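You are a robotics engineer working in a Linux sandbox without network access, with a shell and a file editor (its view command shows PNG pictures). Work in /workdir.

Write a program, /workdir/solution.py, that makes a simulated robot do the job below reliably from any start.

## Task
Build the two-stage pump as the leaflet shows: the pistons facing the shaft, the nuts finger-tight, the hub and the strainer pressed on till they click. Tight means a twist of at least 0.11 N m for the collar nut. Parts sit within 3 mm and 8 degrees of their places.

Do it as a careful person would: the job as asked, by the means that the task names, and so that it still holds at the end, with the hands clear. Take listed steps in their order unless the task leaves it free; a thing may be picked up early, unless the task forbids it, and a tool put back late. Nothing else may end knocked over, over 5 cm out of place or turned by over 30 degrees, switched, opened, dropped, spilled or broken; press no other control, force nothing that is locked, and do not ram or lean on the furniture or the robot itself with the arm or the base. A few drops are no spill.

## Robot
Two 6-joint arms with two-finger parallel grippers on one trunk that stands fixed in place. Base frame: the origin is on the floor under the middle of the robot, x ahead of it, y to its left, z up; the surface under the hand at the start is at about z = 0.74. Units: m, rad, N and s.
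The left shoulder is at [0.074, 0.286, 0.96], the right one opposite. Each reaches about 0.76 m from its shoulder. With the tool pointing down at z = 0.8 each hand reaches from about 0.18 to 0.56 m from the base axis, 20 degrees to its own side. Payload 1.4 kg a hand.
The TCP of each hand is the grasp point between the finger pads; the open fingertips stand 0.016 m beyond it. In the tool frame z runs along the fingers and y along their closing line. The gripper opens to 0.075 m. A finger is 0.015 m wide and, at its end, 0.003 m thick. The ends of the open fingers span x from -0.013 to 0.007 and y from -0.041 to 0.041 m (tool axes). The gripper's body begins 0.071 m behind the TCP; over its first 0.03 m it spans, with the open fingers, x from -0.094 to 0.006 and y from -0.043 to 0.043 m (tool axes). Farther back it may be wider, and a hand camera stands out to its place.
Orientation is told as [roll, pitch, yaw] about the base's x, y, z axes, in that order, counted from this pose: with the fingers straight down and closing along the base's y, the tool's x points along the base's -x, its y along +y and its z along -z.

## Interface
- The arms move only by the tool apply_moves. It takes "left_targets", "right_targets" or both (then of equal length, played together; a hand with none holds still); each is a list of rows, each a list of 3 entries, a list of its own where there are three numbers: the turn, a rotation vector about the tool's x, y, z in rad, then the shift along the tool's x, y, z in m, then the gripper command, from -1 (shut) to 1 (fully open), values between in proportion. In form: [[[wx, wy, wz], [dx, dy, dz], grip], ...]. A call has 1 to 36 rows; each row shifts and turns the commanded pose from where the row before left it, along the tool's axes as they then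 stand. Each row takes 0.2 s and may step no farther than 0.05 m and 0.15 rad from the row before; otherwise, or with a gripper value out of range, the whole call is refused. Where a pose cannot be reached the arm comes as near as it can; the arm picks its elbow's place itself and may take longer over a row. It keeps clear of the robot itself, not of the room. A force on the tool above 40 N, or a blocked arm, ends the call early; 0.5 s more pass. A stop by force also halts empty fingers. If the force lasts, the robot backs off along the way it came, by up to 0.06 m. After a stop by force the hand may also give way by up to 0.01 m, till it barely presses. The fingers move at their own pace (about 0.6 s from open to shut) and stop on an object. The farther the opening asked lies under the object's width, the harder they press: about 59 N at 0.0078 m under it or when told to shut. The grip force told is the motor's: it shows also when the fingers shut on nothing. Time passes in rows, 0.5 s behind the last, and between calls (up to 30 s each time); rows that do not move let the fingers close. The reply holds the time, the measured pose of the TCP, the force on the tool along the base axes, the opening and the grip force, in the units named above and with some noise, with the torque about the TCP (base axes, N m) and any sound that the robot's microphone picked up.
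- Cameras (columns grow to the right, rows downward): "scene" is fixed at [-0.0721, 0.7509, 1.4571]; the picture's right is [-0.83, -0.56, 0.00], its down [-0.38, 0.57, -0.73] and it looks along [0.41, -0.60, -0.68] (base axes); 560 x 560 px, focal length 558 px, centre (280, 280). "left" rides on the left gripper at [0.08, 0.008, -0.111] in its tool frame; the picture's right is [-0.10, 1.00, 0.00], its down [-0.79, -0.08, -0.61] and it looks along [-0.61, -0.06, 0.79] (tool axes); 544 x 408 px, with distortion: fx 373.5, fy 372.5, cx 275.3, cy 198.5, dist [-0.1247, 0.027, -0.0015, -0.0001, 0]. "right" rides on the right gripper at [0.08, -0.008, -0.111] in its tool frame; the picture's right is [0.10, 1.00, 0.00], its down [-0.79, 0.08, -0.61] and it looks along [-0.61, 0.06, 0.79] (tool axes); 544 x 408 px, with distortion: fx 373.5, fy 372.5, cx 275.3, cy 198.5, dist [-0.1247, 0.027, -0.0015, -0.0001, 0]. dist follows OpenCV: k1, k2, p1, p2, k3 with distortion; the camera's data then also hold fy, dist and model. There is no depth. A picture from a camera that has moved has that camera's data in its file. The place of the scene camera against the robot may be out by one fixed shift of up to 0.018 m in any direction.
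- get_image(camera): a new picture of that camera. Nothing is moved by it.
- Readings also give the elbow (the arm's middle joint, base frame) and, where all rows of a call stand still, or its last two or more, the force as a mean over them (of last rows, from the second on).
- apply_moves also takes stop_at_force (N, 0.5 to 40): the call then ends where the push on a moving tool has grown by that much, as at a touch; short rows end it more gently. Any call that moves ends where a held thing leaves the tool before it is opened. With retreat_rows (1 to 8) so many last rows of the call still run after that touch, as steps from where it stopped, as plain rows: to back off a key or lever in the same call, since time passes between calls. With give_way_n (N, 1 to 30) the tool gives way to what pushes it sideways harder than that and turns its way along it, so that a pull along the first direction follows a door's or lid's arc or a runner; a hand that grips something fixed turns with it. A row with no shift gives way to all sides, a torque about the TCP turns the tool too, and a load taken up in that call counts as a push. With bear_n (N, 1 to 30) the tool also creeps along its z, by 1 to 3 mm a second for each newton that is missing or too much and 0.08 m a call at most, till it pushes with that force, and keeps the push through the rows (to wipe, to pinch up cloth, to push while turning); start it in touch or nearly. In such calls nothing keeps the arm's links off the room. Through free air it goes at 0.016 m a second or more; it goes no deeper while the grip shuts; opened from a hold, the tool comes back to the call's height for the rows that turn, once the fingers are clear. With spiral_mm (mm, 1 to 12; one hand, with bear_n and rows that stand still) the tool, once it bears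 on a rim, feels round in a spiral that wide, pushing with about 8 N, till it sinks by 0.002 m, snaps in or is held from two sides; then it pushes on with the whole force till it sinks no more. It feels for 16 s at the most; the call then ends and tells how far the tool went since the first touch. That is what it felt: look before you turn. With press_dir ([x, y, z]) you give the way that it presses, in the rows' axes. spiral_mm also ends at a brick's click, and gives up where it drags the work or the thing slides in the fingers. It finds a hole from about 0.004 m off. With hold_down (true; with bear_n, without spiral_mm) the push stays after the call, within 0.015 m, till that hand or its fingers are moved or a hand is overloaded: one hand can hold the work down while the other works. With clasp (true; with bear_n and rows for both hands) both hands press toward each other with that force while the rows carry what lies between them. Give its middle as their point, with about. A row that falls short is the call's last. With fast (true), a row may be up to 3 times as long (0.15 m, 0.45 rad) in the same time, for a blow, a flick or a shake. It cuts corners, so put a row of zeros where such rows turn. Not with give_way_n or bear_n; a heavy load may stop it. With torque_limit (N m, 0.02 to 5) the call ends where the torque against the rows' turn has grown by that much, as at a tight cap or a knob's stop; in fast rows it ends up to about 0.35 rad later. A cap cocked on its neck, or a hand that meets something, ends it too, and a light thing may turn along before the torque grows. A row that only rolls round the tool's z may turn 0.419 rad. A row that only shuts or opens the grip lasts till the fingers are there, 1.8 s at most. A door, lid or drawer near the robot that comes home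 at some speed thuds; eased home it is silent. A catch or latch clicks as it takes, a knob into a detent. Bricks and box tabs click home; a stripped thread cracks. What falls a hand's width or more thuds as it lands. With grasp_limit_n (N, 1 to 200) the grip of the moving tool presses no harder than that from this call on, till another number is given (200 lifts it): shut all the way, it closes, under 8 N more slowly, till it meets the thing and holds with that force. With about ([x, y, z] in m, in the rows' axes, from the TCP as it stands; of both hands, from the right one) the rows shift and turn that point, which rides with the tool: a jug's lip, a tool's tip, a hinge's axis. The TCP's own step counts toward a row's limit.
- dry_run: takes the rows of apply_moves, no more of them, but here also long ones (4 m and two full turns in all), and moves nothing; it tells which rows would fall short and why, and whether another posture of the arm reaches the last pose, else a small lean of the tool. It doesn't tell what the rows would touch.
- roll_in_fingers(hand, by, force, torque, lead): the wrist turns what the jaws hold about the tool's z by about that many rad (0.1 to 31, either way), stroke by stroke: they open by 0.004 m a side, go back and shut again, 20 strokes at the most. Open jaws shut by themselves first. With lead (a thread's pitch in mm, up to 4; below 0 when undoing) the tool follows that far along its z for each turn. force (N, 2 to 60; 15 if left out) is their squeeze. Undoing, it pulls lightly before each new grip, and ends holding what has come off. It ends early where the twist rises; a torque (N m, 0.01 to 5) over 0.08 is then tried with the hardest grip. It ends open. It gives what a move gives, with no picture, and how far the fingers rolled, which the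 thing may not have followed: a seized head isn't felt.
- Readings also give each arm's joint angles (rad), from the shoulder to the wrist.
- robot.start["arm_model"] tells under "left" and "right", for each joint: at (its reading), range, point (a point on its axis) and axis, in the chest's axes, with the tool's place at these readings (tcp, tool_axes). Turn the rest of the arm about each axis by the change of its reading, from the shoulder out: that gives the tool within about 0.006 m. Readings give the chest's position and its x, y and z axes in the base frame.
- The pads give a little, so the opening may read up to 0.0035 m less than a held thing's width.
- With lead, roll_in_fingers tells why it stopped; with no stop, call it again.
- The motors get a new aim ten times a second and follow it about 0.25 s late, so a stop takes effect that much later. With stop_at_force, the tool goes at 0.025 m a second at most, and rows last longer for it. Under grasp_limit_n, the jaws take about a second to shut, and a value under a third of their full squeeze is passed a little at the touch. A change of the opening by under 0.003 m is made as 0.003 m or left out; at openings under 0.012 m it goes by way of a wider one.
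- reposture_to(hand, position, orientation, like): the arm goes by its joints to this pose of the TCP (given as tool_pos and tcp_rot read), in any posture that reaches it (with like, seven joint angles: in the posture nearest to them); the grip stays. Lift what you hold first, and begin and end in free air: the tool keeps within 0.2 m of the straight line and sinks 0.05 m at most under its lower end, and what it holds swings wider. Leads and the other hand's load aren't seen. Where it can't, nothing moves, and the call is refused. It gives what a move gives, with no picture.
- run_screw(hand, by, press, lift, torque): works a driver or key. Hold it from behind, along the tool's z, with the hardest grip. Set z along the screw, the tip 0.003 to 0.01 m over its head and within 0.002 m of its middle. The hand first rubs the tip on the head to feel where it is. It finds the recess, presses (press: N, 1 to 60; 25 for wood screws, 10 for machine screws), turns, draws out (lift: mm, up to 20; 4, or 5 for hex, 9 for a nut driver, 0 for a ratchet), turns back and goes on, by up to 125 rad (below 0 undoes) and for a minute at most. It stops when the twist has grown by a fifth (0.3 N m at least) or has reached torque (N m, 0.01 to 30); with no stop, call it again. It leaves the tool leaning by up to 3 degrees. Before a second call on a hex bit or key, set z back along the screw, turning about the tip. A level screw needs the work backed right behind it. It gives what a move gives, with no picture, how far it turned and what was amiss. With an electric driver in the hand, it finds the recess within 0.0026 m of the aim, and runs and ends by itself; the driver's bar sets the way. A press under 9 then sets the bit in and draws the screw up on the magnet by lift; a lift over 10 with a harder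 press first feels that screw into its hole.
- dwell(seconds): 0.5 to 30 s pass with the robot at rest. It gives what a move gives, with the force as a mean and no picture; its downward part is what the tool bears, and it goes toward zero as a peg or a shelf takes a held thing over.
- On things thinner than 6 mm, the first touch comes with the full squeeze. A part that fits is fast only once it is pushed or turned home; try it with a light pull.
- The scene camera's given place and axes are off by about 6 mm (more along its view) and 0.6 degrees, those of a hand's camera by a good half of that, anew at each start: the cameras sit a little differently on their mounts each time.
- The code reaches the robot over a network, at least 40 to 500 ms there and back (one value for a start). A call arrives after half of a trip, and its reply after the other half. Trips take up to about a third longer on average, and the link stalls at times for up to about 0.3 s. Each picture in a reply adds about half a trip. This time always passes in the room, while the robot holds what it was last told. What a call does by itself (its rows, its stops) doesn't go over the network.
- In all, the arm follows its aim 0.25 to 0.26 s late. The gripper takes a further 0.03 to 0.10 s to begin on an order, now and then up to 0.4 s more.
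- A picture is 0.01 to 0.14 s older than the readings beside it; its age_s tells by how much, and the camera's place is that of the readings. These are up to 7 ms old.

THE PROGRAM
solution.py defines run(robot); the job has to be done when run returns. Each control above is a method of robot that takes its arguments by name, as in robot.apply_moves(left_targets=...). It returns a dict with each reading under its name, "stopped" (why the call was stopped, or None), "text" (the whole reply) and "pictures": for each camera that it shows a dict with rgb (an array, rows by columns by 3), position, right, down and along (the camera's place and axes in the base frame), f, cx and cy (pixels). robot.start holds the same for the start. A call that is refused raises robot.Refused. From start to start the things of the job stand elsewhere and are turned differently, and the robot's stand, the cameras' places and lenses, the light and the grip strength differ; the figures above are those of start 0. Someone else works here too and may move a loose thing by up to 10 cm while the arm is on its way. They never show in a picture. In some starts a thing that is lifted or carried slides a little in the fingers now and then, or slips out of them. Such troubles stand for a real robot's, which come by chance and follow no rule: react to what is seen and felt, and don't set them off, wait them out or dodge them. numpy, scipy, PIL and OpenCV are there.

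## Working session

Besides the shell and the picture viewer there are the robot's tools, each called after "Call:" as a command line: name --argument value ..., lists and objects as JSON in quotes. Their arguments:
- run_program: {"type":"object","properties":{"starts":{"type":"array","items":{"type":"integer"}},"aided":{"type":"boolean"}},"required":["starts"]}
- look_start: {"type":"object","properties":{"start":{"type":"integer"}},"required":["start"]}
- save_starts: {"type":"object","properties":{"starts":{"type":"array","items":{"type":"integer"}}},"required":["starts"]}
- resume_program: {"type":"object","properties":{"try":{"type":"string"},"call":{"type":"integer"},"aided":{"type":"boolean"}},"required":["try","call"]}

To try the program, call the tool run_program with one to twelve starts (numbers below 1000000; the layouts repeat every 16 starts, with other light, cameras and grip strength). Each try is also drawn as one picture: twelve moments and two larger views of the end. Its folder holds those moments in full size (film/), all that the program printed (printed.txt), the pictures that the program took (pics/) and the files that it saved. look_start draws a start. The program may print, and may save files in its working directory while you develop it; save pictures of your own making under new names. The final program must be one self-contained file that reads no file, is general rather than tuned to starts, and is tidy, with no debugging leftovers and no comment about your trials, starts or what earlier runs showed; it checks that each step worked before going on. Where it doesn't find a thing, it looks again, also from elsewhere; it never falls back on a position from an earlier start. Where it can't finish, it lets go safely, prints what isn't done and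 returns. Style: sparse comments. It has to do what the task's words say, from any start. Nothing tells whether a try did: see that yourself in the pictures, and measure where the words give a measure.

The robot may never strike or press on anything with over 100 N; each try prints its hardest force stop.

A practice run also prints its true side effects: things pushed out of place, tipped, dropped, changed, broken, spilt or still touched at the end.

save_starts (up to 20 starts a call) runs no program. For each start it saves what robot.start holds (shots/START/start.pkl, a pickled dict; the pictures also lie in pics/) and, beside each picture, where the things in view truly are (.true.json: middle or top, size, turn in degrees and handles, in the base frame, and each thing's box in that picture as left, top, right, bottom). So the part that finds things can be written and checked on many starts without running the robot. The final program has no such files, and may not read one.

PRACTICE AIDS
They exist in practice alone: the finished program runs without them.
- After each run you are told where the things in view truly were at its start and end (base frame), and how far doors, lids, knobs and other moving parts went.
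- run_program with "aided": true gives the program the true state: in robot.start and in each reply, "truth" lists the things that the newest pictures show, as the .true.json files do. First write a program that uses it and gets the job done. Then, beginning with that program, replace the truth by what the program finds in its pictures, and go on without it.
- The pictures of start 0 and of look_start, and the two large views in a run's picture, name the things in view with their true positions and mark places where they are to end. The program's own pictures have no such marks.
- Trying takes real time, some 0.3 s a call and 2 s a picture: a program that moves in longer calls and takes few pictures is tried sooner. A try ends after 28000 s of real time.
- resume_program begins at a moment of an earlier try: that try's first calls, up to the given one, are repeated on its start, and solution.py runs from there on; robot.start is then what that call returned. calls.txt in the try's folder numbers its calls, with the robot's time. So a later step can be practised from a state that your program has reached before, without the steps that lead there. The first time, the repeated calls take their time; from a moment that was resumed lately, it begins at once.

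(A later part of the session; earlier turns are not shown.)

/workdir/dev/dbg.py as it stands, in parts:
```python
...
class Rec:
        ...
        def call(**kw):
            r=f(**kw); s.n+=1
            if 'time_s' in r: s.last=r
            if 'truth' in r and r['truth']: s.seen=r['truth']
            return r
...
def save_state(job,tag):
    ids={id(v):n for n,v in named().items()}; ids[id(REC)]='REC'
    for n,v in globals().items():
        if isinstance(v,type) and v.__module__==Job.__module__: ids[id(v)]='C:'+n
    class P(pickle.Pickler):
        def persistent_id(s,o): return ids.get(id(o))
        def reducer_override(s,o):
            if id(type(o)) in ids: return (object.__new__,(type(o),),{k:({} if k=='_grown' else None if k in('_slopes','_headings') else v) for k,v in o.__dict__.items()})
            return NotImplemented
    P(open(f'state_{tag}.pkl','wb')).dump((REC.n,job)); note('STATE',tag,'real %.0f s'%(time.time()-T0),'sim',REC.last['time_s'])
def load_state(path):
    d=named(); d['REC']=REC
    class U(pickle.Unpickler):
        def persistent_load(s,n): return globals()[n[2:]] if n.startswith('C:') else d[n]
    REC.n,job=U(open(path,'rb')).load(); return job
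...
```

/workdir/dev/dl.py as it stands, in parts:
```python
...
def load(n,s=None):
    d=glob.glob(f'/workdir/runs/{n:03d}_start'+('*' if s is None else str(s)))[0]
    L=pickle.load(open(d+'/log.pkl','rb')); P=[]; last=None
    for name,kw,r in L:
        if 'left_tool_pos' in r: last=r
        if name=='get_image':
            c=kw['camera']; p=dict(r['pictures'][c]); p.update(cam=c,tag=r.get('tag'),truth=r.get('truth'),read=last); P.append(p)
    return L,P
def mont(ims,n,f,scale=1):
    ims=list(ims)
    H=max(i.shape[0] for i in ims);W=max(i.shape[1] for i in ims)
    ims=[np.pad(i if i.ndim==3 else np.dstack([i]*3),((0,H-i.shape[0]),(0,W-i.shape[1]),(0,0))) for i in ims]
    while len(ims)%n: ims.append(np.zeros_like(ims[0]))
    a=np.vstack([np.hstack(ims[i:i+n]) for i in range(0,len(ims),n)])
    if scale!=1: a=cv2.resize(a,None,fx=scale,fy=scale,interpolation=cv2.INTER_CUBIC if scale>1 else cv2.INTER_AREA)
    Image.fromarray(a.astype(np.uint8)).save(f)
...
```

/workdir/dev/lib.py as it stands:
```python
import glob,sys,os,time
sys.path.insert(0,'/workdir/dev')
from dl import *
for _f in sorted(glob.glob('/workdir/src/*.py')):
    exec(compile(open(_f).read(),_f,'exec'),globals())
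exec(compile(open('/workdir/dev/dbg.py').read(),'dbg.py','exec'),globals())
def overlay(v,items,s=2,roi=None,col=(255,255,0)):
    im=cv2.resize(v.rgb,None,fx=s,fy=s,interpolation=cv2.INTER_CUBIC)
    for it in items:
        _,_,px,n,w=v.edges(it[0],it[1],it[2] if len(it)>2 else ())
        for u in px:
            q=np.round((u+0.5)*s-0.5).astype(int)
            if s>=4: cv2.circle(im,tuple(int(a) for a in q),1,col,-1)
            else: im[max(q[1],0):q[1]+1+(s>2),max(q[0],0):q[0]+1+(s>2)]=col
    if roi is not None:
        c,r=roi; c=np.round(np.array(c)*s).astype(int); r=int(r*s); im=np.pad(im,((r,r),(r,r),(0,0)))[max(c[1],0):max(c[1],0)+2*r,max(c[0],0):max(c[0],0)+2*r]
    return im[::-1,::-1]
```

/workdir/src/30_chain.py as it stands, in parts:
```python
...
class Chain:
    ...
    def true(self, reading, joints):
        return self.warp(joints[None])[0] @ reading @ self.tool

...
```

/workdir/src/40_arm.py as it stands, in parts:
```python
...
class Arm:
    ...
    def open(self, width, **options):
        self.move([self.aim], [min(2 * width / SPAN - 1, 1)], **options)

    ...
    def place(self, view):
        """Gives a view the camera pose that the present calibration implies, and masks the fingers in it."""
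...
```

```bash
cd /workdir; for d in runs/013*; do echo $d; grep -v "pump left\|pump right" $d/printed.txt | cut -c1-150; done
```

```text
runs/013_start12
   0 T0 8.33e+03 8.33e+03
   6 mount left 0.589 [1.2 2.1 -5.8 -0.9 3.5 3.3]
  14 mount right 0.508 [-0.5 1.9 -5.3 2.0 0.1 0.7]
  18 first sight left 0.65 [0.484 0.009 0.726 -0.003 0.081 0.004]
  41 first sight right 0.694 [0.498 0.008 0.739 0.031 0.006 0.001]
  62 pump at [0.508 -0.013 0.740 0.000 0.000 -0.032] [31.6 -13.8 13.2 -72.9 37.3 -4.3 -33.4 6.4 3.5 -30.7 -0.0 -3.0 3.9 6.5 -8.2 -5.1 -0.7 -0.5 0.5 -3
  62 cal done 199
  62 views 26 0.033 0.0174
  67 the left arm didn't arrive
Traceback (most recent call last):
  File "solution.py", line 1428, in run
    sv.views+=sv.tour(g,1.3); job.truth=robot.start['truth']
              ~~~~~~~^^^^^^^
  File "solution.py", line 1198, in tour
    self.park(arm, self.blanket)
    ~~~~~~~~~^^^^^^^^^^^^^^^^^^^
  File "solution.py", line 1092, in park
    arm.travel(pose, relief)
    ~~~~~~~~~~^^^^^^^^^^^^^^
  File "solution.py", line 836, in travel
    raise Trouble(f"the {self.side} arm didn't arrive")
<run_path>.Trouble: the right arm didn't arrive
runs/013_start7
   0 T0 8.33e+03 8.33e+03
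   6 mount left 0.608 [-2.3 0.1 -6.0 0.9 -0.9 -0.2]
  14 mount right 0.523 [-1.8 1.8 -1.6 -1.1 -3.7 -0.2]
  18 first sight left 0.693 [0.498 -0.047 0.733 0.006 0.020 0.001]
  41 first sight right 0.674 [0.504 -0.054 0.739 -0.044 -0.017 0.056]
  62 pump at [0.503 -0.050 0.740 0.000 0.000 -0.003] [3.6 -31.5 23.1 -26.4 -0.6 2.8 -47.5 5.0 7.8 -28.4 -0.0 1.1 1.2 5.2 -10.4 -0.6 -0.6 -0.6 1.7 -0.6
  62 cal done 204
  62 views 26 0.035 0.0131
 121 STATE survey real 430 s sim 336
 121 end 8.76e+03
runs/013_start9
   0 T0 8.33e+03 8.33e+03
   6 mount left 0.586 [-0.1 1.5 -5.6 1.0 2.9 4.0]
  14 mount right 0.544 [3.2 4.8 3.7 -0.9 1.7 -1.3]
  18 first sight left 0.64 [0.447 0.093 0.737 -0.022 0.012 -0.021]
  41 first sight right 0.654 [0.460 0.124 0.753 0.037 -0.075 0.038]
  63 pump at [0.443 0.093 0.740 0.000 0.000 -0.022] [30.0 -1.2 15.4 -5.0 29.5 31.6 14.0 15.8 -36.3 -19.7 0.0 2.1 1.7 4.8 -0.9 -4.8 -0.8 -0.6 -0.6 -2.1
  63 cal done 194
  63 views 27 0.0351 0.0152
 125 STATE survey real 411 s sim 316
 125 end 8.74e+03
```

View /workdir/runs/013_start12/film.png

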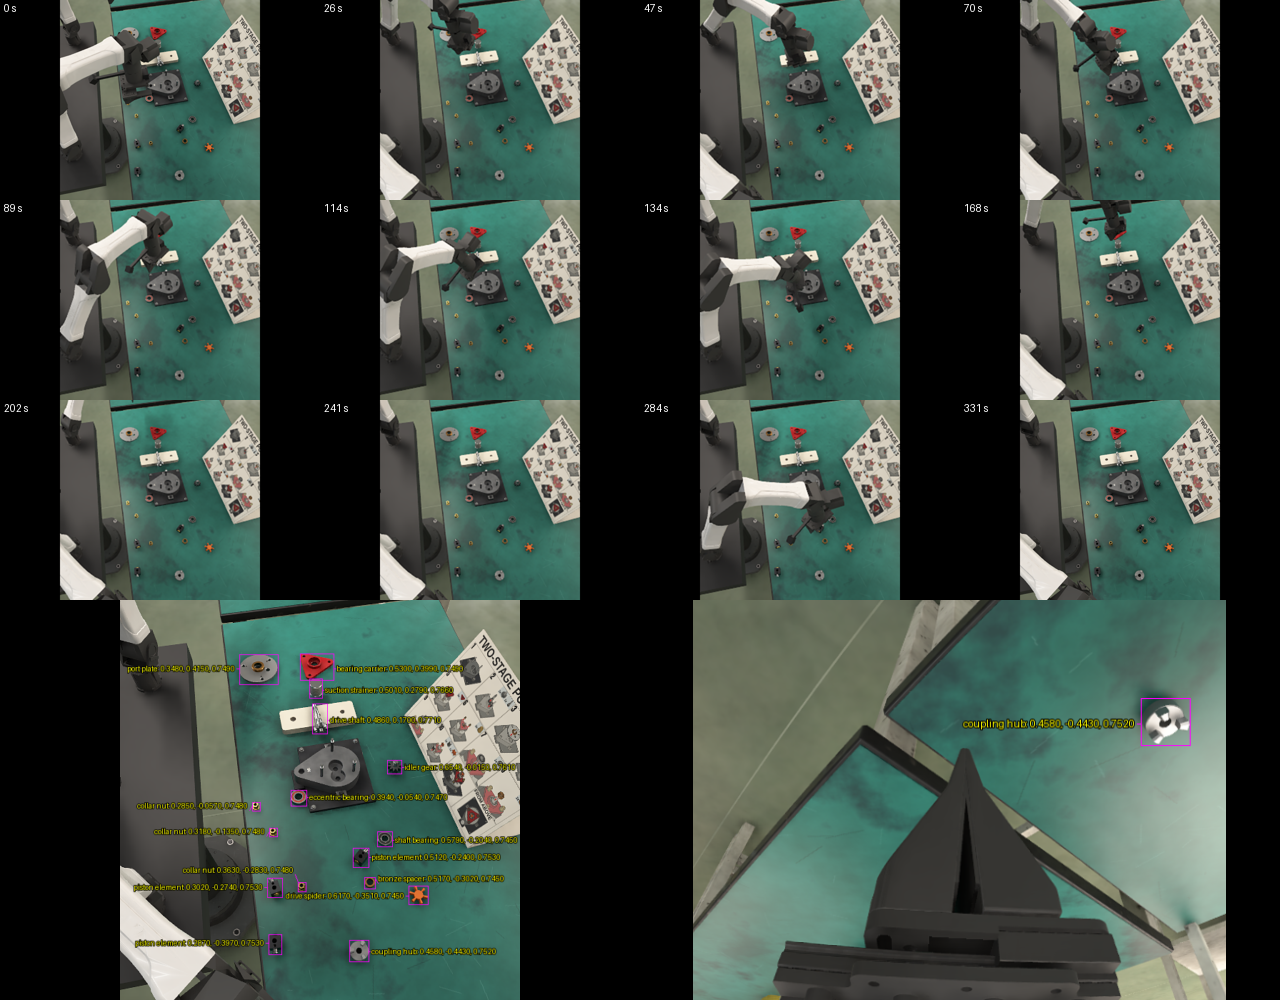

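```bash
cd /workdir; cat >> dev/lib.py <<'E'
def state(run,tag='survey'):
    global REC
    class R: n=0
    REC=R(); job=load_state(glob.glob(f'/workdir/runs/{run}*/state_{tag}.pkl')[0]); REC=None
    for a in job.arms: a.offset=np.eye(4)
    for v in job.survey.views: v.arm.place(v)
    return job
E
sed -i "s/if isinstance(v,type) and v.__module__==Job.__module__/if isinstance(v,type) and v.__module__==Job.__module__/" dev/dbg.py
cd dev; python - <<'E'
from lib import *
j=state('013_start7'); V=j.survey.views; print(len(V))
mont([v.rgb[:290][::-1,::-1] for v in V[22:]][::2][:12]+[V[22+i].rgb[:290][::-1,::-1] for i in (21,23,25)],3,'../tmp/v.png')
E
```

```text
48
```

View /workdir/tmp/v.png

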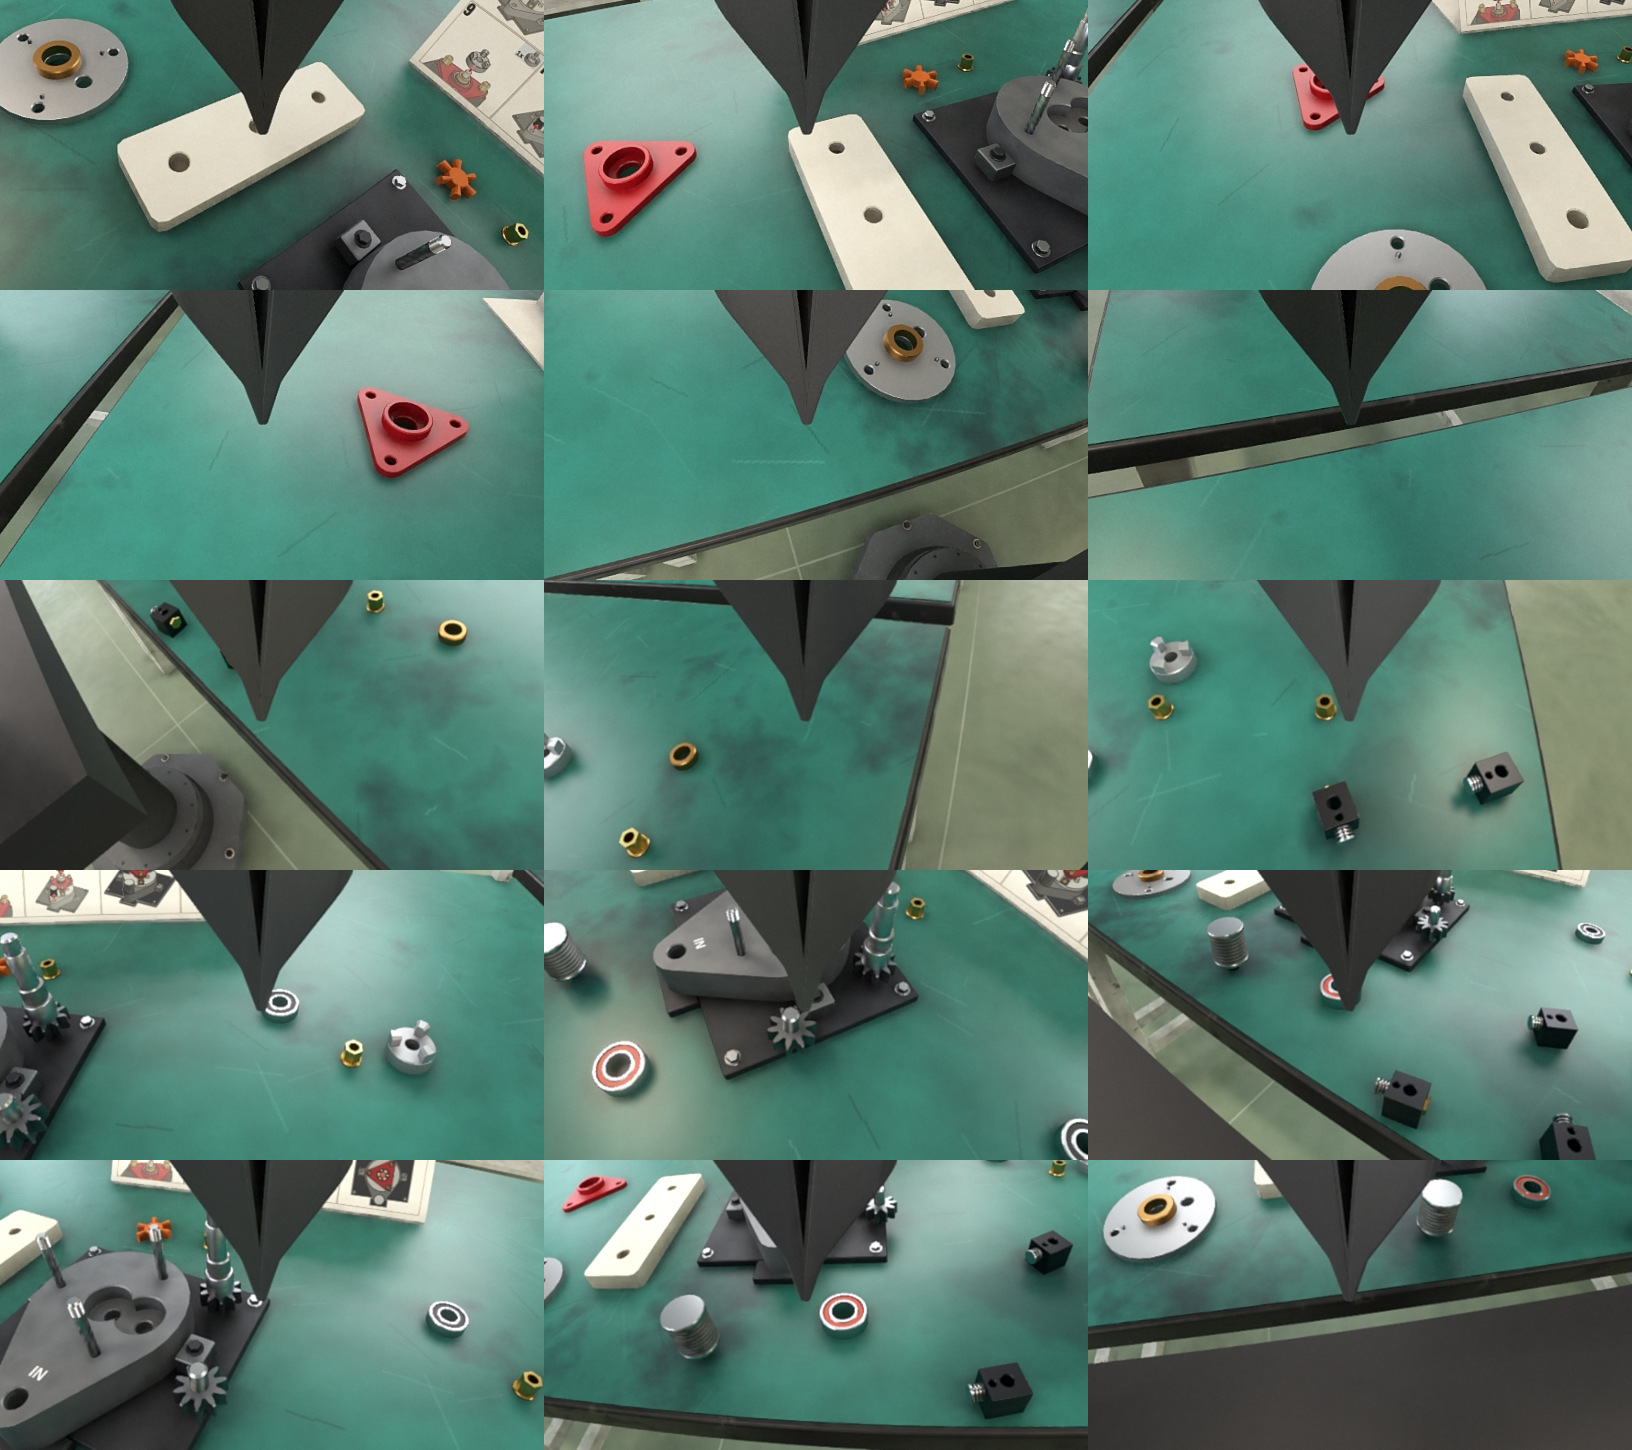

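```bash
cd /workdir
cd dev; python - <<'E'
from lib import *
j=state('013_start7'); V=j.survey.views
def cls(rgb):
    r,g,b=np.moveaxis(cv2.GaussianBlur(rgb.astype(np.float32),(0,0),.7),2,0); t=r+g+b+40
    warm=np.clip(((r-b)/t-.05)/.07,0,1); mat=np.clip(((g-r)/t-.02)/.05,0,1)
    return np.dstack([warm,mat,1-np.maximum(warm,mat)])*255
ims=[]
for v in [V[22+i] for i in (0,16,20,24)]+[state('013_start9').survey.views[i] for i in (3,20)]:
    ims+=[v.rgb[:290][::-1,::-1],cls(v.rgb[:290])[::-1,::-1]]
mont(ims,4,'../tmp/v.png',.75)
import json
for n in range(16):
    T=[t for f in glob.glob(f'../shots/{n}/pics/*.true.json') for t in json.load(open(f))['things']]
    b=[t for t in T if t['name']=='gear board'][:1]
    print(n,[(t['centre'],t['size'],t['yaw']) for t in b],{(t['name'],t['tilt'],t['foot_top_z'][0]) for t in T if t['tilt']>0 or t['foot_top_z'][0]>.7405})
E
```

```text
0 [] set()
1 [] {('idler gear', 0, 0.75), ('drive shaft', 0, 0.75)}
2 [] set()
3 [] set()
4 [] {('idler gear', 2, 0.739), ('suction strainer', 0, 0.75)}
5 [([0.39, 0.19, 0.75], [0.07, 0.21, 0.02], -90.0)] {('idler gear', 0, 0.75)}
6 [] {('suction strainer', 90, 0.733)}
7 [] {('idler gear', 0, 0.75), ('drive shaft', 0, 0.75)}
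8 [] {('suction strainer', 0, 0.75)}
9 [] {('suction strainer', 90, 0.733)}
10 [] {('idler gear', 0, 0.75)}
11 [] {('drive shaft', 98, 0.729)}
12 [] {('drive shaft', 90, 0.747)}
13 [] {('idler gear', 0, 0.75)}
14 [] set()
15 [] {('suction strainer', 0, 0.75), ('drive shaft', 98, 0.724)}
```

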